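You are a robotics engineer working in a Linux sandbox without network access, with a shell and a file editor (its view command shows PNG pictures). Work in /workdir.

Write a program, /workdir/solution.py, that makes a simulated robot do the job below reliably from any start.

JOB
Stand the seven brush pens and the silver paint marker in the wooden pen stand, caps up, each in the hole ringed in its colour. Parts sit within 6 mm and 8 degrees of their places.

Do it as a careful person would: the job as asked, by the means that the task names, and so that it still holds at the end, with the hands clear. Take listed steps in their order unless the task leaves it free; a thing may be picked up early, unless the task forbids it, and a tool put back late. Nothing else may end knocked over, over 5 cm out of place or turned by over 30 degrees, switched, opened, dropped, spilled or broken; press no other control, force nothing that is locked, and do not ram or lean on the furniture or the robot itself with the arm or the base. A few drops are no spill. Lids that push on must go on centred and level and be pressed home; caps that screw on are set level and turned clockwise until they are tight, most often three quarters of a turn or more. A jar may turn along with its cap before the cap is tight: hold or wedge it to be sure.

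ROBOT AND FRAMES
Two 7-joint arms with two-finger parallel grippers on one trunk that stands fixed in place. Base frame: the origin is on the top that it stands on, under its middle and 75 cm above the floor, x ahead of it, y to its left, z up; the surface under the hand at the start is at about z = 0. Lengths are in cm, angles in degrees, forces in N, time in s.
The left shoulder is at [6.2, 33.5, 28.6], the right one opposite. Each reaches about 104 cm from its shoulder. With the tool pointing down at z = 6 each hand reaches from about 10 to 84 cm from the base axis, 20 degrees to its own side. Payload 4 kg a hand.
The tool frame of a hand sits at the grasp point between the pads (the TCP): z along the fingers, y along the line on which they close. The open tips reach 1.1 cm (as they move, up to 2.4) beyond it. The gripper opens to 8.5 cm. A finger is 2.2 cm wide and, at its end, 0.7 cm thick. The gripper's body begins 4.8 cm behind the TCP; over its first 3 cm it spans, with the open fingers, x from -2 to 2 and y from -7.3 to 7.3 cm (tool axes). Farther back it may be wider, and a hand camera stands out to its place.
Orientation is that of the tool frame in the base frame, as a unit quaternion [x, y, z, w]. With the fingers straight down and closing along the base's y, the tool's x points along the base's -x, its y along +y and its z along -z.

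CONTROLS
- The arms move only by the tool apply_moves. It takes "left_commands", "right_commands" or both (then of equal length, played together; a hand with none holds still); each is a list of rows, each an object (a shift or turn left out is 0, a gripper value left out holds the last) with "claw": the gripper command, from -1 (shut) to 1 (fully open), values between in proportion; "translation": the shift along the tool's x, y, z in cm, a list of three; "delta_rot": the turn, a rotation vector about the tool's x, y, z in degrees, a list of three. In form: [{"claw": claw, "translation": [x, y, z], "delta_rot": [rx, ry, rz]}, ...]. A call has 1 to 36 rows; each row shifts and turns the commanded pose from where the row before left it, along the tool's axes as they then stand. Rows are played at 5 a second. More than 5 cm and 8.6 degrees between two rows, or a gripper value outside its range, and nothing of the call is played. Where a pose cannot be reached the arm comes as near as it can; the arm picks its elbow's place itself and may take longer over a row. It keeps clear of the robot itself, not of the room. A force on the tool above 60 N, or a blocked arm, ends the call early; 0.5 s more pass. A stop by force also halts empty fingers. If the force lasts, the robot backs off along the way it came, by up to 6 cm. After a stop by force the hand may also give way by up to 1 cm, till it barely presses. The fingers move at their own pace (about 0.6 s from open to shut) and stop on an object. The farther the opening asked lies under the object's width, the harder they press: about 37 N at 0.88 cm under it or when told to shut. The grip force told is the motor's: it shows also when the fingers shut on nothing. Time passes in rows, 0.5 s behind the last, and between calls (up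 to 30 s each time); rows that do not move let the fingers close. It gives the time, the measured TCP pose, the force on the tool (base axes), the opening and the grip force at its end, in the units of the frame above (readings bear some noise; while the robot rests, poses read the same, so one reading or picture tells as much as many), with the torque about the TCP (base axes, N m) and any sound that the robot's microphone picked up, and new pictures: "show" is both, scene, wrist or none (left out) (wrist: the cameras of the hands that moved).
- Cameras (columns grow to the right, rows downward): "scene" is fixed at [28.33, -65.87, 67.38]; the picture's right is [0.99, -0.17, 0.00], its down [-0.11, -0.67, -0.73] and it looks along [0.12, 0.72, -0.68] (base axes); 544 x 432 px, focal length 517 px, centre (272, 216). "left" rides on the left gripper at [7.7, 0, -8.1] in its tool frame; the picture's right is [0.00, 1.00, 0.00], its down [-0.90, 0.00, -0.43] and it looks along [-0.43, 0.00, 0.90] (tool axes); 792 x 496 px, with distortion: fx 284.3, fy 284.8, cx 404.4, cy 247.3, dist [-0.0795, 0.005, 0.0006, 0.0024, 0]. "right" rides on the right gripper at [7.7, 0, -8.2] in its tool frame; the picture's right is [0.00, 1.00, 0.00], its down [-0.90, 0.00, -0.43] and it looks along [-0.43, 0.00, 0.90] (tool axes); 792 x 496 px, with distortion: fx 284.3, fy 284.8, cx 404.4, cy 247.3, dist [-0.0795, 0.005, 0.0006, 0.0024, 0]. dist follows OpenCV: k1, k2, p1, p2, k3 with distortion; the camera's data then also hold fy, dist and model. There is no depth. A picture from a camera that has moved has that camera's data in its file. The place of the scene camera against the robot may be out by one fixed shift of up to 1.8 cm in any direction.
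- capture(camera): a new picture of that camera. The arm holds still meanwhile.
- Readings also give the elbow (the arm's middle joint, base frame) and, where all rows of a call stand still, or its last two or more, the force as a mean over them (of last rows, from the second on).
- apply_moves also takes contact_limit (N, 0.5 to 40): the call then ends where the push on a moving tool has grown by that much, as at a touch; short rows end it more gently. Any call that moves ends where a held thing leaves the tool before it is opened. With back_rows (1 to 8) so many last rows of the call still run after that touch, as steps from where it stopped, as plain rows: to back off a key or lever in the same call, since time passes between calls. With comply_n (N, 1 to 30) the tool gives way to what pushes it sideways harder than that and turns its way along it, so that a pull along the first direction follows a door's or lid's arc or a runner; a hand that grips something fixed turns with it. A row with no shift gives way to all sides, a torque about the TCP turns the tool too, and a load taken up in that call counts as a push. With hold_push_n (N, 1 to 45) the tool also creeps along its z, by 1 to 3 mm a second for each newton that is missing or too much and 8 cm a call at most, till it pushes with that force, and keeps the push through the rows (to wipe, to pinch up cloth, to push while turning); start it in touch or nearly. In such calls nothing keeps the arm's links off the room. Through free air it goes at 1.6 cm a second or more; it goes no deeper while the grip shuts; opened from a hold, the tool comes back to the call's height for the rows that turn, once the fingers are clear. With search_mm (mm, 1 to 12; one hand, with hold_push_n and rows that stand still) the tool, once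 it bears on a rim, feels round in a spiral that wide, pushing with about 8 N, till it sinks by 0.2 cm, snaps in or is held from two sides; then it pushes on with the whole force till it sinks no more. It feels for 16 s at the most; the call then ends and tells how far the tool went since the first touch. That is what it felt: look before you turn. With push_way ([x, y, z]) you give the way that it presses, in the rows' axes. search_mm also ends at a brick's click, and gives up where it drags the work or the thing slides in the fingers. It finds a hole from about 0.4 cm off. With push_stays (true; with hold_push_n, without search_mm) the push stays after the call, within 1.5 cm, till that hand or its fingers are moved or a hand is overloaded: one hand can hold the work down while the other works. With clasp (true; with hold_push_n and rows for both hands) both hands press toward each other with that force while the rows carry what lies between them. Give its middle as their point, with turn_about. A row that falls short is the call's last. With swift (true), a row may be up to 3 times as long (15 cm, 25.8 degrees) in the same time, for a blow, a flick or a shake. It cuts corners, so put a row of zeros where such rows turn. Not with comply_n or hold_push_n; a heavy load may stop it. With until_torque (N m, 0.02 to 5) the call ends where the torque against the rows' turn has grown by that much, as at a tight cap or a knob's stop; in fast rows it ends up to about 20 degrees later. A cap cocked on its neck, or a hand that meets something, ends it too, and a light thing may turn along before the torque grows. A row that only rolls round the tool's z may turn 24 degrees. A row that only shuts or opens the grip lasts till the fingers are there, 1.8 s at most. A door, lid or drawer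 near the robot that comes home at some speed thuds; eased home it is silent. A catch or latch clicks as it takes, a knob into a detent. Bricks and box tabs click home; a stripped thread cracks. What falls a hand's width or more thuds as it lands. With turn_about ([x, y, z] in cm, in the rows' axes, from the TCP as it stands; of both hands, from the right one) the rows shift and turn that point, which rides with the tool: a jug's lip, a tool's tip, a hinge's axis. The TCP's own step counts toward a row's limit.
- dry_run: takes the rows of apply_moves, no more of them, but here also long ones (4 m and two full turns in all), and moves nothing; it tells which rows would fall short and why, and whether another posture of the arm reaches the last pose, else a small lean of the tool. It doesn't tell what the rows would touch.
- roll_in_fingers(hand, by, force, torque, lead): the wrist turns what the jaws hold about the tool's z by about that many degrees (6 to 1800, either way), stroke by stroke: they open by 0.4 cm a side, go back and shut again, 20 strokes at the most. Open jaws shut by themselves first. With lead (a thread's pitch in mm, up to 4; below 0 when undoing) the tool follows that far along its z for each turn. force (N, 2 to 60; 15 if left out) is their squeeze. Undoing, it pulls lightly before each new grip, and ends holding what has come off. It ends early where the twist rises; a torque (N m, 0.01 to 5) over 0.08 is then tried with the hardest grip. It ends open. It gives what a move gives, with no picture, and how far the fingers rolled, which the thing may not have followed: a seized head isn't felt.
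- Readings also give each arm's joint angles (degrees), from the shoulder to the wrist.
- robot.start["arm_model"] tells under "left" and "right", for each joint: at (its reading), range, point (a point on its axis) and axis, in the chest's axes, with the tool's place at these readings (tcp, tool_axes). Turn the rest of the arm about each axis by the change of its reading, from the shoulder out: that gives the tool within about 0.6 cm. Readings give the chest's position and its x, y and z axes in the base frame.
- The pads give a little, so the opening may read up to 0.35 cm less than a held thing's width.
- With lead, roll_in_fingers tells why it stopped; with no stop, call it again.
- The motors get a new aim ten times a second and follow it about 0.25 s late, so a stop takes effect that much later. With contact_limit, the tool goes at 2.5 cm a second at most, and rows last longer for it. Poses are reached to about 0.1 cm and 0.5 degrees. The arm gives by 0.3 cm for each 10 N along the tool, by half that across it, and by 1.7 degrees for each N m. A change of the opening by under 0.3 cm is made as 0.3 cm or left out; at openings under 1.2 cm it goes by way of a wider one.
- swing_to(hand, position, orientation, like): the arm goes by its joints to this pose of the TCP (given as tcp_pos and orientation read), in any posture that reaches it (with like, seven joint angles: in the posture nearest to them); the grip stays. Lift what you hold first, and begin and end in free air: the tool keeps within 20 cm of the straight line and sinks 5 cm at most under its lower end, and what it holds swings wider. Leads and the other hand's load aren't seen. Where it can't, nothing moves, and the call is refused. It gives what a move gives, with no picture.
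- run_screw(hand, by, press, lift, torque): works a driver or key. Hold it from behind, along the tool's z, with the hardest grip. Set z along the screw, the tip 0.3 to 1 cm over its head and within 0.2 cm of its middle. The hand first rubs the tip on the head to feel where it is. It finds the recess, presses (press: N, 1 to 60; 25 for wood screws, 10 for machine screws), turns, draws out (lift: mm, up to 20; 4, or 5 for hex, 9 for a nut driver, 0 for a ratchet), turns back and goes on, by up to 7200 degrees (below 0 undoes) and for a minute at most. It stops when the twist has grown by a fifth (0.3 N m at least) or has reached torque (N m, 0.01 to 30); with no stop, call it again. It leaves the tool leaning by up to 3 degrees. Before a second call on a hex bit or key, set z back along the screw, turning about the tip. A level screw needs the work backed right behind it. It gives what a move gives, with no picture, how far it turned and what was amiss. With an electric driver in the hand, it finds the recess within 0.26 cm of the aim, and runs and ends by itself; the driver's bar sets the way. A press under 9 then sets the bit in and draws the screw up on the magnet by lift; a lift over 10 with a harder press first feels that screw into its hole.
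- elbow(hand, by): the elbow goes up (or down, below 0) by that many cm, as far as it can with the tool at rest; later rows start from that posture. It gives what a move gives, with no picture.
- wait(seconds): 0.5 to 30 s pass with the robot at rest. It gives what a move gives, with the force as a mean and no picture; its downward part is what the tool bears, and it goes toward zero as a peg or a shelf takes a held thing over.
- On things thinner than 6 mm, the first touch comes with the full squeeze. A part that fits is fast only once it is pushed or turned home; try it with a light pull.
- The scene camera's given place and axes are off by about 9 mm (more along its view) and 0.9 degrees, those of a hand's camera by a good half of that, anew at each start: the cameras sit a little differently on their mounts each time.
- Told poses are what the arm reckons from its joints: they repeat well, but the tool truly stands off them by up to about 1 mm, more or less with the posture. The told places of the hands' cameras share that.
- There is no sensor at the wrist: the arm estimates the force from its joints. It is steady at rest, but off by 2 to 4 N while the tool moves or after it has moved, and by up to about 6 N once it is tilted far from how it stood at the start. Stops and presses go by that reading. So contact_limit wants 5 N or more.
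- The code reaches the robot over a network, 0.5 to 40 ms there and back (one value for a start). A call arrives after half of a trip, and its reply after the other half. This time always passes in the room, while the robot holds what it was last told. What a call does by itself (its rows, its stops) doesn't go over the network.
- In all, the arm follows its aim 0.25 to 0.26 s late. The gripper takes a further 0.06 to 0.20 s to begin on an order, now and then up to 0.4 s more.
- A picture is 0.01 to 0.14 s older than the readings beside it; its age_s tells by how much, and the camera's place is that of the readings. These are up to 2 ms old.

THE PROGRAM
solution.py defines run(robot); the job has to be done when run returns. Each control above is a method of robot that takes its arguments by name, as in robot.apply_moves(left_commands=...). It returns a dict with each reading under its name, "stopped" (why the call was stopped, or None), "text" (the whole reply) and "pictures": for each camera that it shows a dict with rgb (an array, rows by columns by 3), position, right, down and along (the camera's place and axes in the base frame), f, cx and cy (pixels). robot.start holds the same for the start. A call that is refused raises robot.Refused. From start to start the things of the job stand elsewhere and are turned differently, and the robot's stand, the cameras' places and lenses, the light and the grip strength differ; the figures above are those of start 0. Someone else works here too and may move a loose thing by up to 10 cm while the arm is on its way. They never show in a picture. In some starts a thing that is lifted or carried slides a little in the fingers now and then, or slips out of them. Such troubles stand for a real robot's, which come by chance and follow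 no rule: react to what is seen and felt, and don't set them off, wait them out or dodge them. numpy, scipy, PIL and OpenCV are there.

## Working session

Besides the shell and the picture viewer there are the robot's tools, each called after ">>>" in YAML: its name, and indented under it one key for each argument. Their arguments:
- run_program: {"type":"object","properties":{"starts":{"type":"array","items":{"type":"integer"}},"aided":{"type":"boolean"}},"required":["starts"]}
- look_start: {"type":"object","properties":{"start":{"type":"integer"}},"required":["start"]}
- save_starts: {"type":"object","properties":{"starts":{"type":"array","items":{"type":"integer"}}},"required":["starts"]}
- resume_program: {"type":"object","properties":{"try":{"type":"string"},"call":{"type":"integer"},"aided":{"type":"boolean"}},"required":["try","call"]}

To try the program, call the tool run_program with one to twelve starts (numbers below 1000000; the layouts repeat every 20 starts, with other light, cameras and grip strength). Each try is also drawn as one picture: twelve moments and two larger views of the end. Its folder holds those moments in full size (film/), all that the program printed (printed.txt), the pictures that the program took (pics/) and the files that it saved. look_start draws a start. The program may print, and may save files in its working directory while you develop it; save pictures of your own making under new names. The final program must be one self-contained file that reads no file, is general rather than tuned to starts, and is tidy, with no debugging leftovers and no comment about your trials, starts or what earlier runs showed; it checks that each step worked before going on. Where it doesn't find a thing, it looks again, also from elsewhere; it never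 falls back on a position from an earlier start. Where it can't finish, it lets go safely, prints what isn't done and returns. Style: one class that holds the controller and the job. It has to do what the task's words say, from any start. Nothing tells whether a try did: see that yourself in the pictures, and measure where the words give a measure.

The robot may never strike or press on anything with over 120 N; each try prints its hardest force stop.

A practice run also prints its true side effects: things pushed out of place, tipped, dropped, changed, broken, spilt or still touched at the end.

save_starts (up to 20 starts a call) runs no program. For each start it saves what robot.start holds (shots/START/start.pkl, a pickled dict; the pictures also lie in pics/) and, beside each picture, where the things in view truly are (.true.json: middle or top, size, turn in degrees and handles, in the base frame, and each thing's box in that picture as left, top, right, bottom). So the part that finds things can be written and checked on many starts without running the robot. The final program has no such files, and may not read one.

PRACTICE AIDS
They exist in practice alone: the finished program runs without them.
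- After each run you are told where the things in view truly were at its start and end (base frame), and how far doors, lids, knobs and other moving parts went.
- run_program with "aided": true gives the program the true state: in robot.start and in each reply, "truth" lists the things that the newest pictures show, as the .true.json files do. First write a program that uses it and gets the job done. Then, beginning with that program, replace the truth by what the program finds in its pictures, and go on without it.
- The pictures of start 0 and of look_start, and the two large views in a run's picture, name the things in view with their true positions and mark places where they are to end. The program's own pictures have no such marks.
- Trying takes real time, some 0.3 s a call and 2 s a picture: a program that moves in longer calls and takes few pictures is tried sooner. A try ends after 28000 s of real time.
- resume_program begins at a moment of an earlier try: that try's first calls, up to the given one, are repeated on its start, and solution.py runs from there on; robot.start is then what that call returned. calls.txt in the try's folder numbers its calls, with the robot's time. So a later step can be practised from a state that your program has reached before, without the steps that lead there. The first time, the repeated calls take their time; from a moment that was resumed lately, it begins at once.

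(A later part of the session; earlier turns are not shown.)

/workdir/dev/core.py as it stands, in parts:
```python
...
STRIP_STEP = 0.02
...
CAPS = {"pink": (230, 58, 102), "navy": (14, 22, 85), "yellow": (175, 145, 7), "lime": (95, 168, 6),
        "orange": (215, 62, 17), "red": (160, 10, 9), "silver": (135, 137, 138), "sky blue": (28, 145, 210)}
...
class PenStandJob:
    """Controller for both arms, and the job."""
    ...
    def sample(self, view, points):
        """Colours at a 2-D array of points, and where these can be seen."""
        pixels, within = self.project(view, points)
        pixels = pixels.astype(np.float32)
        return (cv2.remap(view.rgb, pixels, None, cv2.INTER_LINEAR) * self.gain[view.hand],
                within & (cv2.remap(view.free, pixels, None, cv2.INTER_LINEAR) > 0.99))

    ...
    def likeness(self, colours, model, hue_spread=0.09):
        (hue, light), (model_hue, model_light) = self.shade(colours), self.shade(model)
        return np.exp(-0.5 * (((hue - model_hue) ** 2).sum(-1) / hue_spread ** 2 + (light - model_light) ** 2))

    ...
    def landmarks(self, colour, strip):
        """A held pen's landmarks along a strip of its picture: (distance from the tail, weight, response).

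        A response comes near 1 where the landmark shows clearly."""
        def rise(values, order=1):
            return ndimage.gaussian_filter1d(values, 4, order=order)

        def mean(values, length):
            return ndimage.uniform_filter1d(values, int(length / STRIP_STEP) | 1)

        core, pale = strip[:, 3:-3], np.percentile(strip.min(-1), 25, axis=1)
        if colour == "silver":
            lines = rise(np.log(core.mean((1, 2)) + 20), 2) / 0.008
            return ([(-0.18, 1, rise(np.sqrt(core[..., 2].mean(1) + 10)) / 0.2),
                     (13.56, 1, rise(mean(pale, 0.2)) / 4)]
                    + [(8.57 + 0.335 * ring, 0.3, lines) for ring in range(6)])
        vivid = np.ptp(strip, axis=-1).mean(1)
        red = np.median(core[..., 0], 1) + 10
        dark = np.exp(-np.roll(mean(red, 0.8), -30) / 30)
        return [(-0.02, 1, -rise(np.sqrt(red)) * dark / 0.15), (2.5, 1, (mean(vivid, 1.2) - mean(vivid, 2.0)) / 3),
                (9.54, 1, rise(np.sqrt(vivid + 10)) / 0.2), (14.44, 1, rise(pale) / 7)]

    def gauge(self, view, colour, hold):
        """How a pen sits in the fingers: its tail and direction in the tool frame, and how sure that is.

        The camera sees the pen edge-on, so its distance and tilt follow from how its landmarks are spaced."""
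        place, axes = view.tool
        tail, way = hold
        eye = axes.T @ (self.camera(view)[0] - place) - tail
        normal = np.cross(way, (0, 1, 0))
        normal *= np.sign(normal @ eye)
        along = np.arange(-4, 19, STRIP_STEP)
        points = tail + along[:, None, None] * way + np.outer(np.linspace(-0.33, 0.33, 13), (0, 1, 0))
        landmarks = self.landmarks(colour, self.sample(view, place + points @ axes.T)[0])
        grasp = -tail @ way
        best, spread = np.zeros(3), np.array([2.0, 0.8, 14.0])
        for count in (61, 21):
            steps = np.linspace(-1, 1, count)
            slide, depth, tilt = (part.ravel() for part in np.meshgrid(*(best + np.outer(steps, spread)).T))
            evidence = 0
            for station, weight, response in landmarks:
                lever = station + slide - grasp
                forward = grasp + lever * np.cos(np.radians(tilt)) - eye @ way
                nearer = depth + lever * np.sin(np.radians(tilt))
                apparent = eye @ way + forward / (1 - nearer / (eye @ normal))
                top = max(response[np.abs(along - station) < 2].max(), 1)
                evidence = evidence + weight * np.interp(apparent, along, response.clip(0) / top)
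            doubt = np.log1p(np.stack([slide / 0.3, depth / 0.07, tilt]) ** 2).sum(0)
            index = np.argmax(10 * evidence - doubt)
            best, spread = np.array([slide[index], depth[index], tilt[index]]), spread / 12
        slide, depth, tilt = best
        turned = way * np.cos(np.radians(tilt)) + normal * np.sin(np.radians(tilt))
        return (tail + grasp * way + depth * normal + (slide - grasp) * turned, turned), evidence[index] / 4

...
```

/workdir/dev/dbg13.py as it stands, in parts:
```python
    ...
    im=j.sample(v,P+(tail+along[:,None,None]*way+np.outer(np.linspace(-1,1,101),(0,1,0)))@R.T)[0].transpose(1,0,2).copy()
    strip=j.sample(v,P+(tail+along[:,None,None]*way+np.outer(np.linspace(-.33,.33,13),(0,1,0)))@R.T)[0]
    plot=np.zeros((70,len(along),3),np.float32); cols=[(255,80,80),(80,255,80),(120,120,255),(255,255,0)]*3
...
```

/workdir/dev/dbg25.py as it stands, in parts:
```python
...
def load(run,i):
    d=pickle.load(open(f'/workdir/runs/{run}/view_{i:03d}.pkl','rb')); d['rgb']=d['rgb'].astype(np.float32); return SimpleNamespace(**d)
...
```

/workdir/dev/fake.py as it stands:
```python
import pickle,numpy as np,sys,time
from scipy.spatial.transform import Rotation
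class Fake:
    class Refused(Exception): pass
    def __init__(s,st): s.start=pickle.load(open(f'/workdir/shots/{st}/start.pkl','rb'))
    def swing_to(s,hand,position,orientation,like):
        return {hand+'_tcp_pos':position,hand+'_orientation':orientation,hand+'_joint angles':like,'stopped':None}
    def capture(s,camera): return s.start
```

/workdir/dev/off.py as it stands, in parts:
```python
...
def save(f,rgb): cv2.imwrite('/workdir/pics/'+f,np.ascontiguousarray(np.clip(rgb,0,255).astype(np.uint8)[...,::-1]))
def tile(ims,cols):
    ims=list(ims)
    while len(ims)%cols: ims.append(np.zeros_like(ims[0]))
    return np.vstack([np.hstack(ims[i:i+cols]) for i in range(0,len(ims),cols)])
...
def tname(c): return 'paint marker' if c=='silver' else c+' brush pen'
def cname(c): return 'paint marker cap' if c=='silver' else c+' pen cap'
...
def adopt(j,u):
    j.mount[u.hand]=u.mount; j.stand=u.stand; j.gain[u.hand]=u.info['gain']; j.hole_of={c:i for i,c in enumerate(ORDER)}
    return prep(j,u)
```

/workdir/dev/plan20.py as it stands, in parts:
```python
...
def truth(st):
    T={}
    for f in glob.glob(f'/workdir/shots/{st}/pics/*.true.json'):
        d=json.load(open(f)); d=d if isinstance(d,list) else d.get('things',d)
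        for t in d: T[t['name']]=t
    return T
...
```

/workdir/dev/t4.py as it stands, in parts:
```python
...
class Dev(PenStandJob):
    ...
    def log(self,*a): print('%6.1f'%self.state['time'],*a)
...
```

View /workdir/pics/g44063.png

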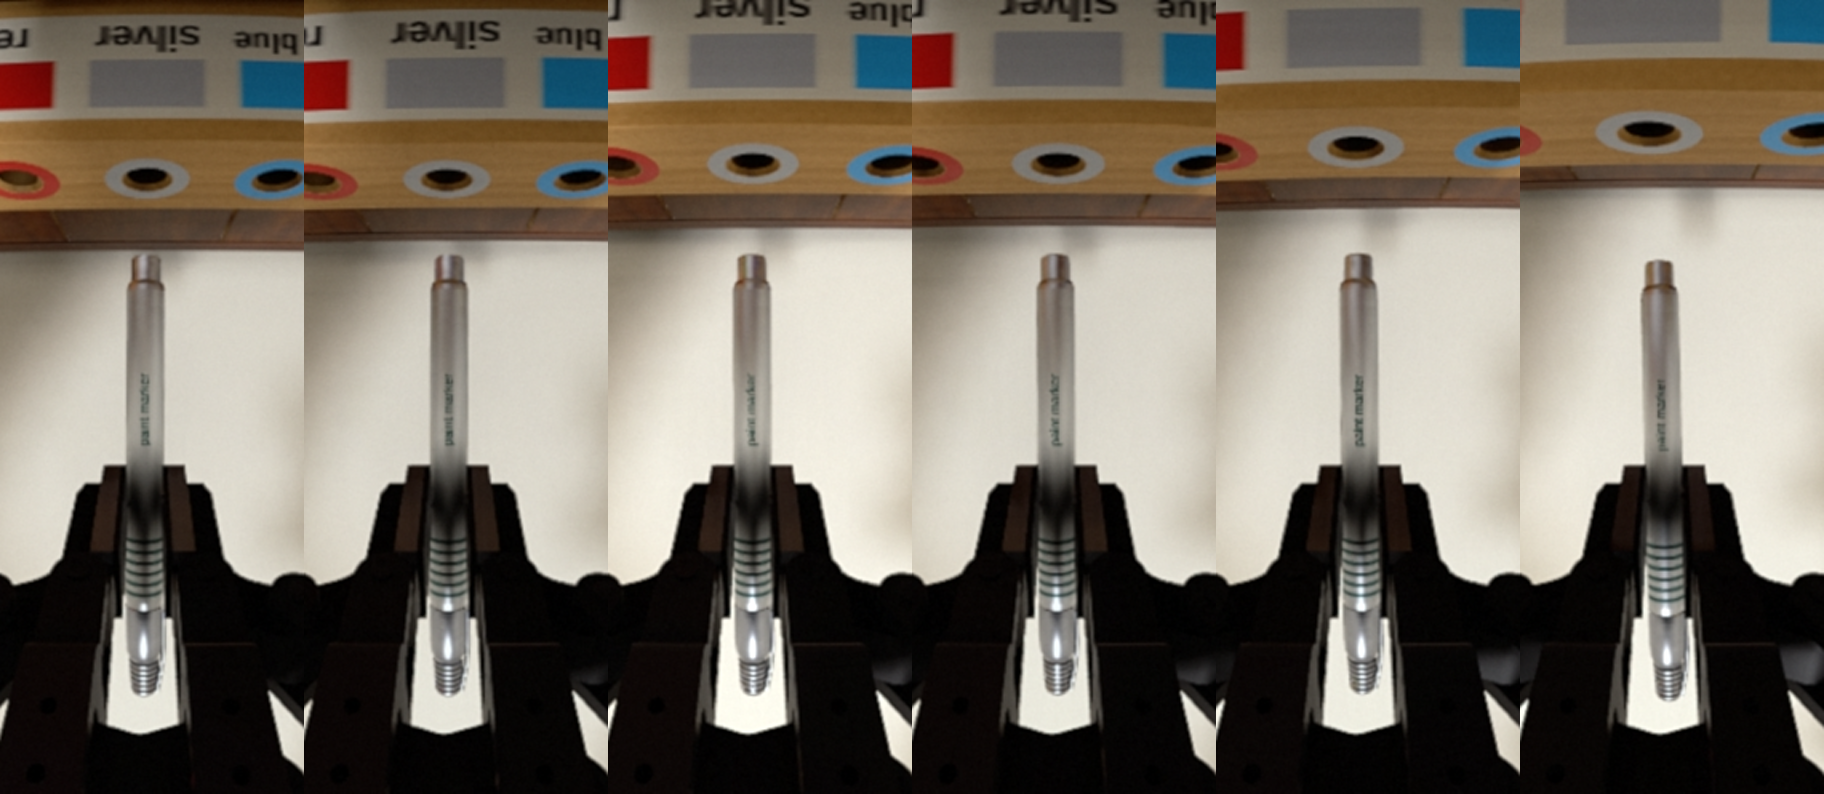

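View /workdir/pics/s44063.png

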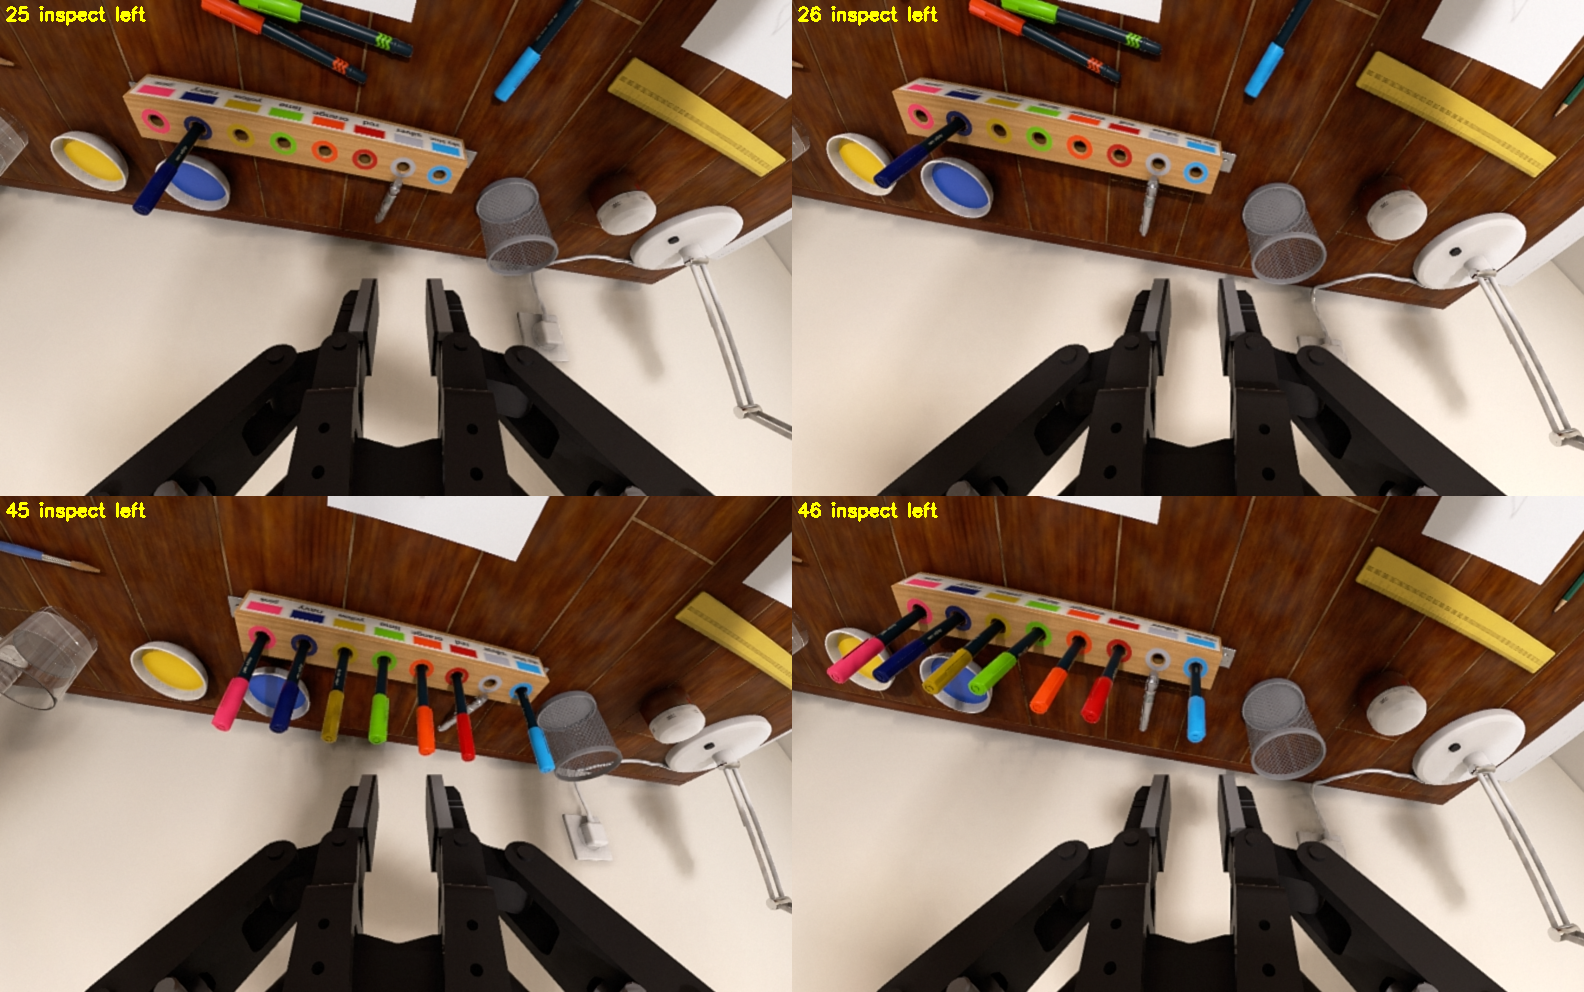

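```bash
cd /workdir/dev; cat > mkg.py <<'E'
from off import *
import os,re
D=[]
for run in sorted(os.listdir('/workdir/runs')):
    if not(run[:3].isdigit() and int(run[:3])>=12): continue
    nominal=None; last=None
    for f in sorted(glob.glob(f'/workdir/runs/{run}/view_*.pkl')):
        d=pickle.load(open(f,'rb'))
        if d['tag']!='insert': last=d['tag']; continue
        if 'gain' not in d['info']: continue
        c=d['info']['c']
        if last!='insert': nominal=d['info']['hold']; k=0
        last='insert'; k+=1
        t=d['truth'].get(tname(c)); 
        D.append(SimpleNamespace(run=run,f=f,i=int(f[-7:-4]),c=c,k=k,nominal=nominal,truth=t,cap=d['truth'].get(cname(c)),width=d['width']))
pickle.dump(D,open('/tmp/gv.pkl','wb')); print(len(D),sum(d.truth is not None for d in D),sum(d.cap is not None for d in D),sum(d.c=='silver' for d in D))
print([d.truth for d in D if d.run=='018_start44063' and d.c=='silver'][-1])
E
python mkg.py; cat > dbg30.py <<'E'
from off import *
from core import *
j=PenStandJob(fake.Fake(0)); D=pickle.load(open('/tmp/gv.pkl','rb'))
def strip(d,lat,along):
    v=adopt(j,SimpleNamespace(**pickle.load(open(d.f,'rb')))); P,R=v.tool; tail,way=d.nominal
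    return j.sample(v,P+(tail+along[:,None,None]*way+np.outer(lat,(0,1,0)))@R.T)[0]
along=np.arange(-2.5,3.5,.03); lat=np.arange(-.99,1,.03)
S=[d for d in D if d.c=='silver' and d.k==1][:52]; C=[d for d in D if d.c!='silver' and d.k==1][::5][:52]
ims=[np.pad(strip(d,lat,along),((0,2),(0,2),(0,0))) for d in S]; ims+=[np.zeros_like(ims[0])]*(52-len(ims))
ims+=[np.pad(strip(d,lat,along),((0,2),(0,2),(0,0))) for d in C]
save('tails.png',255*(tile(ims,26).clip(0)/255)**.7)
E
python dbg30.py
```

```text
320 320 320 43
{'name': 'paint marker', 'centre': [46.6, 16.3, 13.2], 'size': [1.1, 1.1, 12.6], 'yaw': -91.0, 'tilt': 9, 'foot_top_z': [6.9, 19.5]}
```

View /workdir/pics/tails.png

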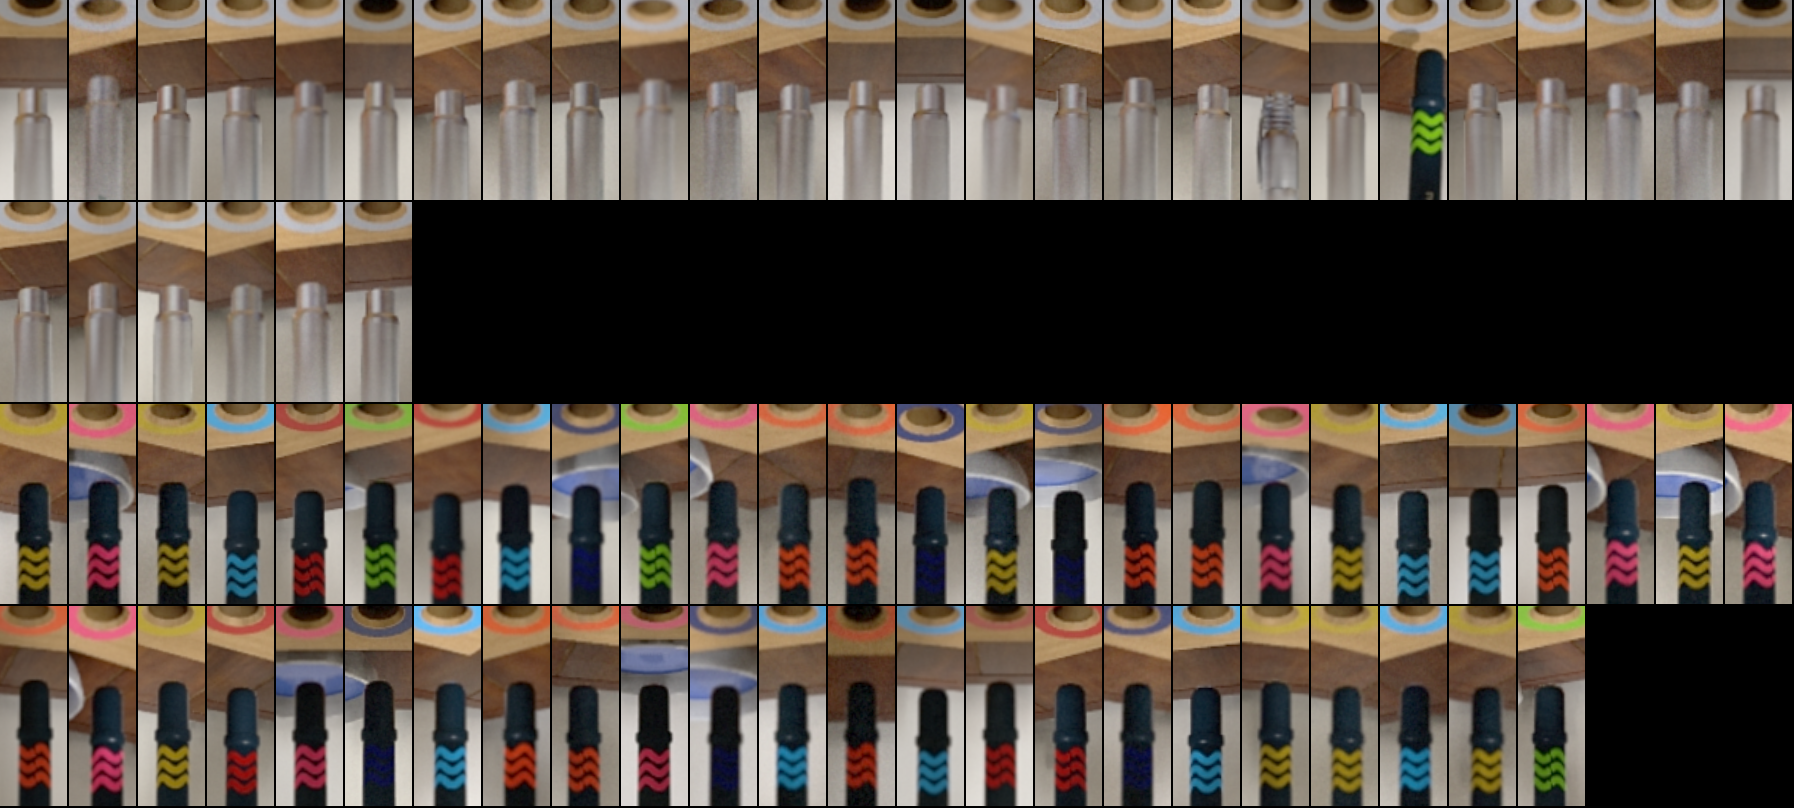

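```bash
cd /workdir/dev; cat > evg.py <<'E'
from off import *
import importlib,os
core=importlib.import_module(sys.argv[1] if len(sys.argv)>1 else 'core')
j=core.PenStandJob(fake.Fake(0)); D=pickle.load(open('/tmp/gv.pkl','rb'))
out=[]
for d in D:
    if d.width<0.8: continue
    v=adopt(j,SimpleNamespace(**pickle.load(open(d.f,'rb')))); P,R=v.tool
    (tail,way),q=j.gauge(v,d.c,d.nominal)
    c=np.array(d.truth['centre']); w=np.array(d.cap['centre'])-c; w/=np.linalg.norm(w); half=6.3 if d.c=='silver' else 6.5
    fw=R@np.cross(d.nominal[1],(0,1,0)); fw*=np.sign(fw[0]); F=np.array([fw,np.cross((0,0,1),fw),(0,0,1)])
    e=F@(P+R@(tail+half*way)-c); et=F@(P+R@tail-(c-half*w)); en=F@(P+R@d.nominal[0]-(c-half*w))
    out.append(SimpleNamespace(d=d,q=q,e=e,et=et,en=en,shift=F@R@(tail-d.nominal[0])))
pickle.dump(out,open('/tmp/evg.pkl','wb'))
for name,sel in (('silver',lambda d:d.c=='silver'),('navy',lambda d:d.c=='navy'),('others',lambda d:d.c not in('silver','navy'))):
    O=[o for o in out if sel(o.d) and np.abs(o.e).max()<3 and not(o.d.run=='016_start400' and o.d.c=='silver')]
    print(name,len(O),'q',np.percentile([o.q for o in O],[0,5,25,50]),'centre',np.mean([o.e for o in O],0),np.std([o.e for o in O],0),'tail',np.mean([o.et for o in O],0),np.std([o.et for o in O],0),'nominal (first)',np.mean([o.en for o in O if o.d.k==1],0),np.std([o.en for o in O if o.d.k==1],0))
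for o in out:
    if abs(o.et[0])>0.33 or o.q<0.6 or abs(o.et[2])>0.25: print(o.d.run,o.d.i,o.d.c,o.d.k,'q %.2f'%o.q,'tail err',o.et,'nominal err',o.en,'shift',o.shift,o.d.truth['tilt'])
E
export OMP_NUM_THREADS=1 OPENBLAS_NUM_THREADS=1; python evg.py core
```

```text
silver 36 q [0.61 0.74 0.84 0.87] centre [-0.1  -0.    0.02] [0.25 0.04 0.14] tail [-0.17  0.05  0.02] [0.38 0.1  0.14] nominal (first) [-0.02  0.02 -0.12] [0.1  0.08 0.11]
navy 38 q [0.51 0.52 0.76 0.77] centre [-0.03 -0.01 -0.01] [0.08 0.04 0.07] tail [-0.16  0.01 -0.02] [0.08 0.09 0.07] nominal (first) [-0.11  0.01  0.05] [0.1  0.09 0.12]
others 218 q [0.69 0.74 0.94 0.99] centre [-0.01  0.   -0.03] [0.07 0.04 0.09] tail [-0.08  0.04 -0.03] [0.11 0.12 0.09] nominal (first) [-0.08  0.04  0.1 ] [0.1  0.12 0.13]
012_start8 23 navy 1 q 0.52 tail err [-0.22 -0.1  -0.05] nominal err [-0.2  -0.1   0.08] shift [-0.02  0.   -0.13] 1
013_start101 13 navy 1 q 0.51 tail err [-0.02  0.08  0.05] nominal err [0.   0.08 0.36] shift [-0.02 -0.   -0.32] 0
015_start304 16 yellow 1 q 0.99 tail err [-0.33 -0.15 -0.32] nominal err [-0.31 -0.15 -0.31] shift [-0.02 -0.   -0.02] 1
015_start304 22 sky blue 1 q 0.99 tail err [-0.13  0.   -0.35] nominal err [-0.18  0.   -0.32] shift [ 0.05  0.   -0.03] 1
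015_start304 25 red 1 q 0.99 tail err [-0.17 -0.18 -0.37] nominal err [-0.21 -0.18 -0.24] shift [ 0.04  0.   -0.13] 1
015_start316 19 navy 1 q 0.52 tail err [-0.16  0.11 -0.05] nominal err [-0.12  0.11  0.01] shift [-0.04 -0.   -0.07] 1
015_start318 16 silver 1 q 0.89 tail err [-0.09 -0.    0.27] nominal err [ 0.12 -0.    0.19] shift [-0.21 -0.    0.08] 0
015_start318 31 lime 1 q 1.00 tail err [-0.35  0.15  0.23] nominal err [-0.14  0.15  0.34] shift [-0.21 -0.   -0.12] 1
015_start319 13 silver 1 q 0.88 tail err [-0.07 -0.    0.3 ] nominal err [-0.13 -0.    0.1 ] shift [0.06 0.   0.2 ] 0
015_start319 17 sky blue 1 q 0.75 tail err [-0.32  0.14  0.26] nominal err [-0.13  0.14  0.32] shift [-0.18 -0.   -0.07] 0
015_start319 20 sky blue 4 q 0.74 tail err [-0.08  0.14  0.25] nominal err [0.08 0.14 0.27] shift [-0.16  0.   -0.02] 1
015_start319 36 navy 1 q 0.51 tail err [-0.09 -0.18 -0.02] nominal err [-0.15 -0.18  0.03] shift [ 0.06 -0.   -0.05] 1
016_start400 53 orange 2 q 0.81 tail err [-1.78  0.2   3.93] nominal err [-0.21  0.2   5.88] shift [-1.57  0.   -1.95] 4
016_start400 54 orange 3 q 0.65 tail err [-1.95 -0.03  3.85] nominal err [ 0.99 -0.03  5.93] shift [-2.94 -0.   -2.08] 3
016_start400 71 silver 1 q 0.43 tail err [ -0.12  -0.06 -13.2 ] nominal err [ -0.1   -0.07 -13.67] shift [-0.02  0.    0.47] 180
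016_start401 56 red 2 q 0.94 tail err [-2.87 -0.05  4.71] nominal err [-0.03 -0.05  5.91] shift [-2.84  0.   -1.19] 1
016_start401 57 red 3 q 0.25 tail err [ 3.83 -0.08  7.78] nominal err [ 3.83 -0.09  6.19] shift [-0.01  0.    1.59] 2
016_start401 58 red 4 q 0.25 tail err [ 4.35 -0.05  7.81] nominal err [ 4.35 -0.06  6.13] shift [0.   0.   1.67] 4
016_start401 59 red 5 q 0.25 tail err [ 3.88 -0.2   7.79] nominal err [ 3.88 -0.2   6.21] shift [0.   0.   1.58] 2
016_start401 60 red 6 q 0.26 tail err [3.94 0.09 7.76] nominal err [3.94 0.08 6.15] shift [0.   0.01 1.61] 3
016_start401 61 red 7 q 0.25 tail err [ 4.09 -0.36  7.8 ] nominal err [ 4.08 -0.34  6.24] shift [ 0.01 -0.02  1.56] 3
016_start401 78 lime 1 q 0.99 tail err [-0.38  0.01 -0.03] nominal err [0.15 0.01 0.07] shift [-0.53  0.   -0.1 ] 2
016_start413 44 navy 2 q 0.90 tail err [-3.27 -0.03  4.67] nominal err [-0.28 -0.04  5.86] shift [-2.98  0.   -1.19] 2
016_start413 45 navy 3 q 0.29 tail err [3.69 0.07 7.69] nominal err [3.66 0.06 6.14] shift [0.03 0.01 1.55] 3
016_start413 46 navy 4 q 0.34 tail err [4.2  0.07 7.81] nominal err [4.18 0.08 6.2 ] shift [ 0.02 -0.01  1.61] 5
016_start413 47 navy 5 q 0.33 tail err [ 3.69 -0.04  7.73] nominal err [ 3.69 -0.05  6.2 ] shift [0.   0.01 1.52] 2
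016_start413 48 navy 6 q 0.31 tail err [3.82 0.09 7.73] nominal err [3.79 0.09 6.13] shift [0.03 0.   1.6 ] 3
016_start413 49 navy 7 q 0.32 tail err [ 3.87 -0.1   7.74] nominal err [ 3.85 -0.1   6.14] shift [ 0.02 -0.01  1.6 ] 3
016_start413 50 navy 8 q 0.32 tail err [4.36 0.01 7.76] nominal err [4.36 0.01 6.1 ] shift [-0.   -0.    1.66] 6
016_start413 51 navy 9 q 0.35 tail err [ 3.59 -0.04  7.75] nominal err [ 3.6  -0.04  6.22] shift [-0.01  0.    1.52] 1
016_start413 52 navy 10 q 0.35 tail err [4.15 0.19 7.73] nominal err [4.15 0.18 6.11] shift [0.   0.01 1.63] 5
016_start413 53 navy 11 q 0.33 tail err [ 4.07 -0.15  7.72] nominal err [ 4.05 -0.13  6.12] shift [ 0.02 -0.02  1.6 ] 5
016_start413 54 navy 12 q 0.29 tail err [3.77 0.29 7.79] nominal err [3.73 0.27 6.2 ] shift [0.03 0.02 1.58] 3
016_start413 55 navy 13 q 0.32 tail err [ 3.55 -0.08  7.75] nominal err [ 3.54 -0.06  6.19] shift [ 0.01 -0.01  1.56] 2
016_start413 56 navy 14 q 0.32 tail err [4.61 0.08 7.83] nominal err [4.59 0.07 6.13] shift [0.02 0.01 1.69] 7
017_start421 38 silver 1 q 0.32 tail err [9.42 3.99 4.69] nominal err [9.4  3.99 4.86] shift [ 0.02  0.   -0.17] 96
017_start421 39 silver 2 q 0.32 tail err [9.4  3.97 4.61] nominal err [9.38 3.97 4.8 ] shift [ 0.01 -0.   -0.18] 96
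017_start421 40 silver 3 q 0.32 tail err [9.48 3.98 4.62] nominal err [9.48 3.98 4.8 ] shift [-0.    0.   -0.18] 96
017_start421 41 silver 4 q 0.33 tail err [9.76 3.99 4.64] nominal err [9.77 3.99 4.79] shift [-0.01 -0.   -0.15] 96
017_start421 42 silver 5 q 0.33 tail err [9.11 3.99 4.61] nominal err [9.2  3.99 4.83] shift [-0.09  0.   -0.22] 96
017_start421 43 silver 6 q 0.33 tail err [9.42 4.21 4.63] nominal err [9.5  4.21 4.83] shift [-0.08 -0.   -0.2 ] 96
018_start44063 20 silver 2 q 0.82 tail err [-0.8   0.17 -0.13] nominal err [ 0.05  0.17 -0.18] shift [-0.85 -0.    0.06] 2
018_start44063 21 silver 3 q 0.89 tail err [-1.46  0.01 -0.33] nominal err [ 0.14  0.01 -0.2 ] shift [-1.6   0.   -0.14] 2
018_start44063 22 silver 4 q 0.87 tail err [-1.74  0.05 -0.34] nominal err [ 0.01  0.04 -0.22] shift [-1.76  0.   -0.11] 3
```

```bash
cd /workdir/dev; cat > dbg31.py <<'E'
from off import *
from core import *
j=PenStandJob(fake.Fake(0)); O=pickle.load(open('/tmp/evg.pkl','rb'))
def strip(d,lat,along):
    v=adopt(j,SimpleNamespace(**pickle.load(open(d.f,'rb')))); P,R=v.tool; tail,way=d.nominal
    return j.sample(v,P+(tail+along[:,None,None]*way+np.outer(lat,(0,1,0)))@R.T)[0]
along=np.arange(-4,17,.035); lat=np.arange(-.98,1,.035)
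S=[o for o in O if o.q<0.8 and o.d.c not in('silver','navy') and abs(o.en[2])<1][::3][:12]+[o for o in O if o.d.c=='navy' and o.q<.6 and abs(o.en[2])<1]+[o for o in O if o.d.c=='navy' and o.q>.6][:3]+[o for o in O if o.q>.6 and abs(o.en[2])>1]+[o for o in O if o.d.c=='silver'][:38:6]
ims=[]
for o in S:
    im=np.ascontiguousarray(255*(np.pad(strip(o.d,lat,along),((0,2),(0,2),(0,0))).clip(0)/255)**.7); cv2.putText(im,'%.2f'%o.q,(2,14),0,.5,(255,255,0),1); ims.append(im)
save('strips.png',tile(ims,len(ims)))
E
python dbg31.py
```

```text
(no output)
```

View /workdir/pics/strips.png

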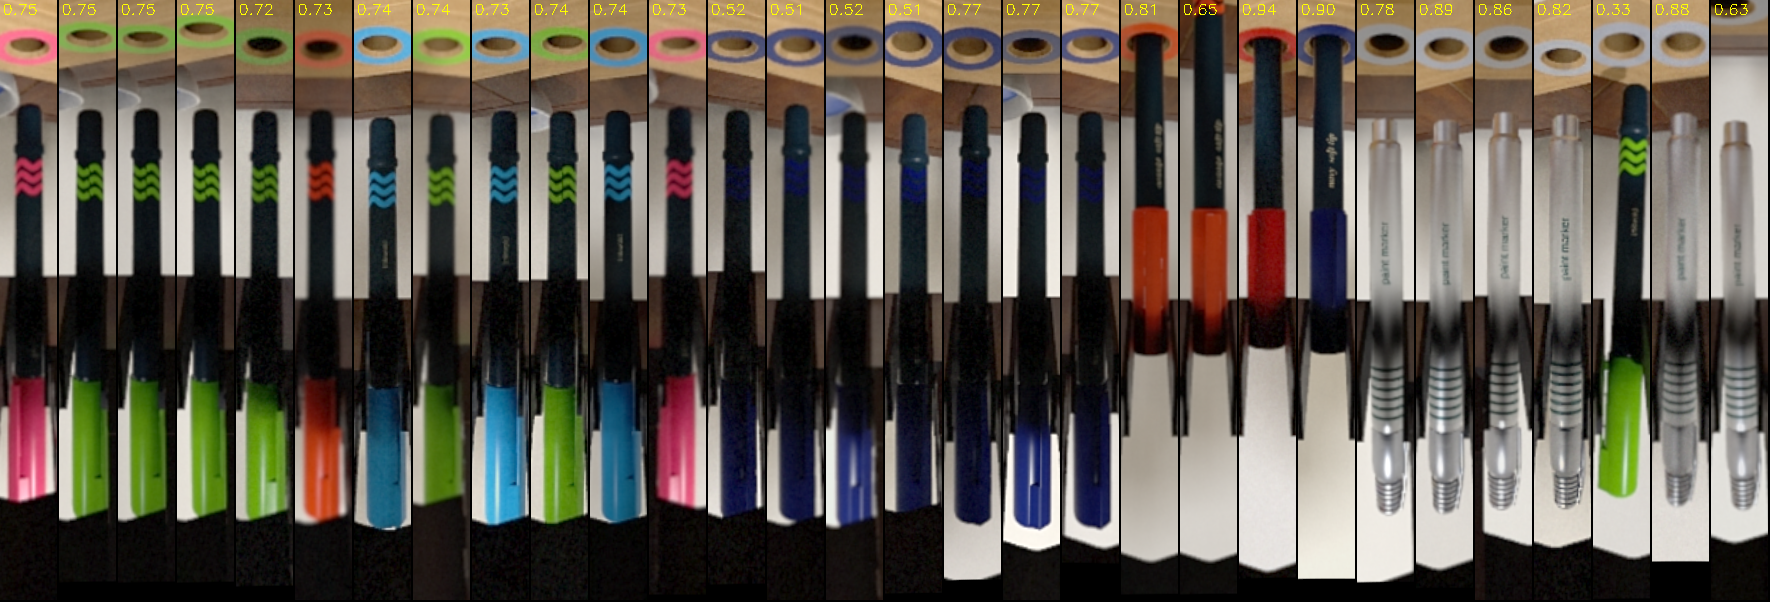

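```bash
cd /workdir/dev; python - <<'E'
s=open('core.py').read()
a=s.index("        core, pale = strip[:, 3:-3]"); b=s.index("    def gauge(")
new='''        body, core, logs = strip[:, 10:-10], strip[:, 13:-13], np.log(strip + 12)
        sides = np.stack([logs[:, :3].mean(1), logs[:, -3:].mean(1)])
        contrast = np.linalg.norm(logs[:, 11:-11] - sides[:, :, None], axis=-1).min(0).mean(1)
        pale = np.percentile(body.min(-1), 25, axis=1)
        if colour == "silver":
            lines = rise(np.log(core.mean((1, 2)) + 20), 2) / 0.008
            return ([(-0.18, 1, rise(np.tanh(contrast / 0.5)) / 0.025), (13.56, 1, rise(mean(pale, 0.2)) / 4)]
                    + [(8.57 + 0.335 * ring, 0.33, lines) for ring in range(6)])
        vivid, tint = np.ptp(body, axis=-1).mean(1), np.ptp(logs[:, 10:-10].mean(1), axis=-1)
        return [(-0.02, 1, rise(np.tanh(contrast / 1.5)) / 0.03), (2.5, 1, (mean(tint, 1.2) - mean(tint, 2.0)) / 0.1),
                (9.54, 1, rise(np.sqrt(vivid + 10)) / 0.2), (14.44, 1, rise(pale) / 7)]

'''
s=s[:a]+new+s[b:]
s=s.replace("np.linspace(-0.33, 0.33, 13)","np.linspace(-0.88, 0.88, 33)")
s=s.replace("np.interp(apparent, along, response.clip(0) / top)","np.interp(apparent, along, (response / top).clip(0, 1))")
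open('core.py','w').write(s)
E
cat > dbg32.py <<'E'
from off import *
from core import *
j=PenStandJob(fake.Fake(0)); D=pickle.load(open('/tmp/gv.pkl','rb')); along=np.arange(-4,19,STRIP_STEP)
R_={}
for d in D:
    if d.k>1 and d.run!='018_start44063' or d.width<.8: continue
    v=adopt(j,SimpleNamespace(**pickle.load(open(d.f,'rb')))); P,R=v.tool; tail,way=d.nominal
    c=np.array(d.truth['centre']); half=6.3 if d.c=='silver' else 6.5
    if np.linalg.norm(P+R@(tail+half*way)-c)>1 or d.truth['tilt']>20: continue
    L=j.landmarks(d.c,j.sample(v,P+(tail+along[:,None,None]*way+np.outer(np.linspace(-.88,.88,33),(0,1,0)))@R.T)[0])
    r=[]
    for st,w,resp in L[:4]:
        near=np.abs(along-st)<(0.6 if w==1 else .15); k=np.argmax(resp*near); far=(np.abs(along-st)<2.5)&(np.abs(along-along[k])>0.3+0.4*(st==2.5))
        r.append((along[k],resp[k],resp[far].max()/max(resp[k],1e-3)))
    R_.setdefault(d.c if d.c in('silver','navy') else 'other',[]).append(r)
for k,r in R_.items():
    r=np.array(r); print(k,len(r))
    for i in range(4): 
        g=r[:,i,1]>0.3
        print('  pos',r[g,i,0].mean().round(2),r[g,i,0].std().round(3),'rel to 3rd',(r[g,i,0]-r[g,2,0]).mean().round(3),(r[g,i,0]-r[g,2,0]).std().round(3),'peak',np.percentile(r[:,i,1],[0,5,50,100]),'rival',np.percentile(r[:,i,2],[50,90,97,100]))
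E
python dbg32.py; cp core.py /tmp/new.py; cp core_v3.py core.py; sed -i 's/-.88,.88,33/-.33,.33,13/' dbg32.py; echo OLD; python dbg32.py; cp /tmp/new.py core.py; sed -i 's/-.33,.33,13/-.88,.88,33/' dbg32.py
```

```text
silver 35
  pos -0.03 0.1 rel to 3rd -6.865 4.464 peak [1.57 2.07 2.67 3.56] rival [0.91 1.23 1.47 2.16]
  pos 13.67 0.126 rel to 3rd 6.839 4.488 peak [1.5  1.53 1.83 2.1 ] rival [0.25 0.39 0.41 0.42]
  pos 7.76 3.261 rel to 3rd 0.0 0.0 peak [-0.04  0.07  1.23  2.54] rival [   1.5    18.38   48.06 2212.42]
  pos 8.88 0.106 rel to 3rd 2.045 4.421 peak [1.21 1.44 1.96 2.92] rival [1.09 1.23 1.3  1.3 ]
other 208
  pos -0.14 0.108 rel to 3rd -9.548 0.078 peak [0.87 1.68 2.34 2.88] rival [0.3  0.74 1.   1.98]
  pos 2.39 0.104 rel to 3rd -7.019 0.059 peak [3.27 3.58 4.33 5.86] rival [0.05 0.15 0.21 0.25]
  pos 9.41 0.113 rel to 3rd 0.0 0.0 peak [0.49 0.67 1.39 2.57] rival [0.2  0.64 0.86 1.31]
  pos 14.33 0.143 rel to 3rd 4.923 0.057 peak [0.01 0.02 2.04 2.75] rival [ 0.03  0.58  6.48 54.94]
navy 35
  pos -0.09 0.106 rel to 3rd -9.674 0.179 peak [1.83 1.92 2.42 2.84] rival [0.29 0.51 0.72 0.81]
  pos 2.43 0.099 rel to 3rd -7.15 0.167 peak [1.54 1.67 1.98 2.55] rival [0.11 0.3  0.39 0.43]
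  pos 9.58 0.107 rel to 3rd 0.0 0.0 peak [0.04 0.05 0.11 0.8 ] rival [ 1.13  6.33 12.73 13.62]
  pos 14.42 0.124 rel to 3rd 4.819 0.166 peak [0.01 0.01 2.15 2.86] rival [ 0.02  2.49  3.07 12.37]
OLD
silver 35
  pos -0.09 0.205 rel to 3rd -7.193 4.182 peak [0.03 0.93 1.65 2.43] rival [ 1.12  1.68 10.67 70.16]
  pos 13.67 0.126 rel to 3rd 6.839 4.488 peak [1.5  1.53 1.83 2.1 ] rival [0.25 0.39 0.41 0.42]
  pos 7.76 3.261 rel to 3rd 0.0 0.0 peak [-0.04  0.07  1.23  2.54] rival [   1.5    18.38   48.06 2212.42]
  pos 8.88 0.106 rel to 3rd 2.045 4.421 peak [1.21 1.44 1.96 2.92] rival [1.09 1.23 1.3  1.3 ]
other 208
  pos -0.15 0.11 rel to 3rd -9.558 0.077 peak [0.69 1.39 1.76 3.5 ] rival [0.19 0.32 0.4  0.83]
  pos 2.38 0.106 rel to 3rd -7.025 0.059 peak [ 5.33  5.92  7.84 11.14] rival [0.01 0.05 0.13 0.32]
  pos 9.41 0.113 rel to 3rd 0.0 0.0 peak [0.49 0.67 1.39 2.57] rival [0.2  0.64 0.86 1.31]
  pos 14.33 0.143 rel to 3rd 4.923 0.057 peak [0.01 0.02 2.04 2.75] rival [ 0.03  0.58  6.48 54.94]
navy 35
  pos -0.11 0.108 rel to 3rd -9.691 0.175 peak [1.5  1.58 1.96 3.25] rival [0.12 0.29 0.42 0.43]
  pos 2.43 0.099 rel to 3rd -7.149 0.167 peak [1.43 1.5  1.83 3.01] rival [0.07 0.97 1.73 1.87]
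  pos 9.58 0.107 rel to 3rd 0.0 0.0 peak [0.04 0.05 0.11 0.8 ] rival [ 1.13  6.33 12.73 13.62]
  pos 14.42 0.124 rel to 3rd 4.819 0.166 peak [0.01 0.01 2.15 2.86] rival [ 0.02  2.49  3.07 12.37]
```

```bash
cd /workdir/dev; python - <<'E'
s=open('core.py').read()
a=s.index("        def mean(values, length):"); b=s.index("    def gauge(")
new='''        def mean(values, length, ahead=0.0):
            return np.roll(ndimage.uniform_filter1d(values, int(length / STRIP_STEP) | 1), -int(ahead / STRIP_STEP))

        body, core, logs = strip[:, 10:-10], strip[:, 13:-13], np.log(strip + 12)
        pale = np.percentile(body.min(-1), 25, axis=1)
        if colour == "silver":
            sides = np.stack([logs[:, :3].mean(1), logs[:, -3:].mean(1)])
            contrast = np.linalg.norm(logs[:, 10:-10] - sides[:, :, None], axis=-1).min(0).mean(1)
            apart = np.tanh((contrast / 0.25) ** 2)
            begins = mean(apart * self.likeness(core.mean(1), CAPS[colour], 0.15), 0.3, 0.2) * (1 - mean(apart, 0.2, -0.22))
            lines = rise(np.log(core.mean((1, 2)) + 20), 2) / 0.008
            return ([(-0.18, 1, np.abs(rise(np.sqrt(core[..., 2].mean(1) + 10))) * begins / 0.08),
                     (13.56, 1, rise(mean(pale, 0.2)) / 4)]
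                    + [(8.57 + 0.335 * ring, 0.33, lines) for ring in range(6)])
        vivid, tint = np.ptp(body, axis=-1).mean(1), np.ptp(logs[:, 10:-10].mean(1), axis=-1)
        red = np.median(core[..., 0], 1) + 10
        return [(-0.02, 1, -rise(np.sqrt(red)) * np.exp(-mean(red, 0.8, 0.6) / 30) / 0.15),
                (2.5, 1, (mean(tint, 1.2) - mean(tint, 2.0)) / 0.1),
                (9.54, 1, rise(np.sqrt(vivid + 10)) / 0.2), (14.44, 1, rise(pale) / 7)]

'''
s=s[:a]+new+s[b:]
open('core.py','w').write(s)
E
sed -i 's/(0.6 if w==1 else .15)/(0.6 if w==1 else .2)/; s/r\[g,2,0\]/r[g,1,0]/g' dbg32.py; python dbg32.py; python evg.py core | grep -v "016_start4.. [45]"
```

```text
silver 35
  pos -0.02 0.092 rel to 3rd -13.689 0.087 peak [0.73 1.56 3.1  4.43] rival [0.2  0.35 0.54 0.9 ]
  pos 13.67 0.126 rel to 3rd 0.0 0.0 peak [1.5  1.53 1.83 2.1 ] rival [0.25 0.39 0.41 0.42]
  pos 8.31 2.212 rel to 3rd -5.339 2.236 peak [0.03 0.23 1.75 2.8 ] rival [ 1.1   6.04  8.82 78.  ]
  pos 8.92 0.126 rel to 3rd -4.756 0.181 peak [1.21 1.47 1.98 3.08] rival [1.05 1.14 1.15 1.3 ]
other 208
  pos -0.15 0.11 rel to 3rd -2.539 0.029 peak [0.69 1.39 1.76 3.5 ] rival [0.19 0.32 0.4  0.83]
  pos 2.39 0.104 rel to 3rd 0.0 0.0 peak [3.27 3.58 4.33 5.86] rival [0.05 0.15 0.21 0.25]
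  pos 9.41 0.113 rel to 3rd 7.019 0.059 peak [0.49 0.67 1.39 2.57] rival [0.2  0.64 0.86 1.31]
  pos 14.33 0.143 rel to 3rd 11.945 0.108 peak [0.01 0.02 2.04 2.75] rival [ 0.03  0.58  6.48 54.94]
navy 35
  pos -0.11 0.108 rel to 3rd -2.541 0.026 peak [1.5  1.58 1.96 3.25] rival [0.12 0.29 0.42 0.43]
  pos 2.43 0.099 rel to 3rd 0.0 0.0 peak [1.54 1.67 1.98 2.55] rival [0.11 0.3  0.39 0.43]
  pos 9.58 0.107 rel to 3rd 7.08 0.061 peak [0.04 0.05 0.11 0.8 ] rival [ 1.13  6.33 12.73 13.62]
  pos 14.42 0.124 rel to 3rd 11.972 0.088 peak [0.01 0.01 2.15 2.86] rival [ 0.02  2.49  3.07 12.37]
silver 36 q [0.84 0.9  0.92 0.93] centre [-0.02 -0.    0.05] [0.07 0.04 0.1 ] tail [-0.04  0.05  0.05] [0.1 0.1 0.1] nominal (first) [-0.02  0.02 -0.12] [0.1  0.08 0.11]
navy 38 q [0.51 0.52 0.76 0.76] centre [-0.03 -0.01 -0.02] [0.08 0.04 0.07] tail [-0.16  0.01 -0.02] [0.08 0.09 0.07] nominal (first) [-0.11  0.01  0.05] [0.1  0.09 0.12]
others 218 q [0.68 0.74 0.94 0.99] centre [-0.01  0.   -0.03] [0.07 0.04 0.09] tail [-0.08  0.04 -0.03] [0.11 0.12 0.09] nominal (first) [-0.08  0.04  0.1 ] [0.1  0.12 0.13]
012_start8 23 navy 1 q 0.52 tail err [-0.22 -0.1  -0.05] nominal err [-0.2  -0.1   0.08] shift [-0.02  0.   -0.13] 1
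013_start101 13 navy 1 q 0.51 tail err [-0.02  0.08  0.05] nominal err [0.   0.08 0.36] shift [-0.02 -0.   -0.32] 0
015_start304 16 yellow 1 q 0.99 tail err [-0.36 -0.15 -0.31] nominal err [-0.31 -0.15 -0.31] shift [-0.05  0.    0.  ] 1
015_start304 22 sky blue 1 q 0.99 tail err [-0.13  0.   -0.35] nominal err [-0.18  0.   -0.32] shift [ 0.05  0.   -0.03] 1
015_start304 25 red 1 q 1.00 tail err [-0.22 -0.18 -0.35] nominal err [-0.21 -0.18 -0.24] shift [-0.01  0.   -0.12] 1
015_start316 19 navy 1 q 0.52 tail err [-0.16  0.11 -0.05] nominal err [-0.12  0.11  0.01] shift [-0.04 -0.   -0.07] 1
015_start318 16 silver 1 q 0.93 tail err [-0.06 -0.    0.27] nominal err [ 0.12 -0.    0.19] shift [-0.18 -0.    0.08] 0
015_start318 31 lime 1 q 1.00 tail err [-0.35  0.15  0.23] nominal err [-0.14  0.15  0.34] shift [-0.21 -0.   -0.12] 1
015_start319 13 silver 1 q 0.92 tail err [-0.07 -0.    0.3 ] nominal err [-0.13 -0.    0.1 ] shift [0.06 0.   0.2 ] 0
015_start319 14 silver 2 q 0.89 tail err [-0.07  0.2   0.26] nominal err [-0.06  0.2   0.06] shift [-0.01  0.    0.2 ] 1
015_start319 17 sky blue 1 q 0.75 tail err [-0.32  0.14  0.26] nominal err [-0.13  0.14  0.32] shift [-0.18 -0.   -0.07] 0
015_start319 20 sky blue 4 q 0.74 tail err [-0.08  0.14  0.25] nominal err [0.08 0.14 0.27] shift [-0.16  0.   -0.02] 1
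015_start319 36 navy 1 q 0.51 tail err [-0.09 -0.18 -0.02] nominal err [-0.15 -0.18  0.03] shift [ 0.06 -0.   -0.05] 1
016_start400 71 silver 1 q 0.55 tail err [ -0.12  -0.06 -13.2 ] nominal err [ -0.1   -0.07 -13.67] shift [-0.02  0.    0.47] 180
016_start401 60 red 6 q 0.26 tail err [3.94 0.09 7.73] nominal err [3.94 0.08 6.15] shift [0.   0.01 1.58] 3
016_start401 61 red 7 q 0.26 tail err [ 4.07 -0.36  7.78] nominal err [ 4.08 -0.34  6.24] shift [-0.01 -0.02  1.54] 3
016_start401 78 lime 1 q 1.00 tail err [-0.35  0.01 -0.03] nominal err [0.15 0.01 0.07] shift [-0.5  0.  -0.1] 2
017_start421 38 silver 1 q 0.32 tail err [9.42 3.99 4.69] nominal err [9.4  3.99 4.86] shift [ 0.02  0.   -0.17] 96
017_start421 39 silver 2 q 0.33 tail err [9.4  3.97 4.61] nominal err [9.38 3.97 4.8 ] shift [ 0.01 -0.   -0.18] 96
017_start421 40 silver 3 q 0.33 tail err [9.48 3.98 4.62] nominal err [9.48 3.98 4.8 ] shift [-0.    0.   -0.18] 96
017_start421 41 silver 4 q 0.33 tail err [9.76 3.99 4.64] nominal err [9.77 3.99 4.79] shift [-0.01 -0.   -0.15] 96
017_start421 42 silver 5 q 0.33 tail err [9.17 3.99 4.63] nominal err [9.2  3.99 4.83] shift [-0.03  0.   -0.2 ] 96
017_start421 43 silver 6 q 0.33 tail err [9.45 4.21 4.63] nominal err [9.5  4.21 4.83] shift [-0.05 -0.   -0.2 ] 96
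```

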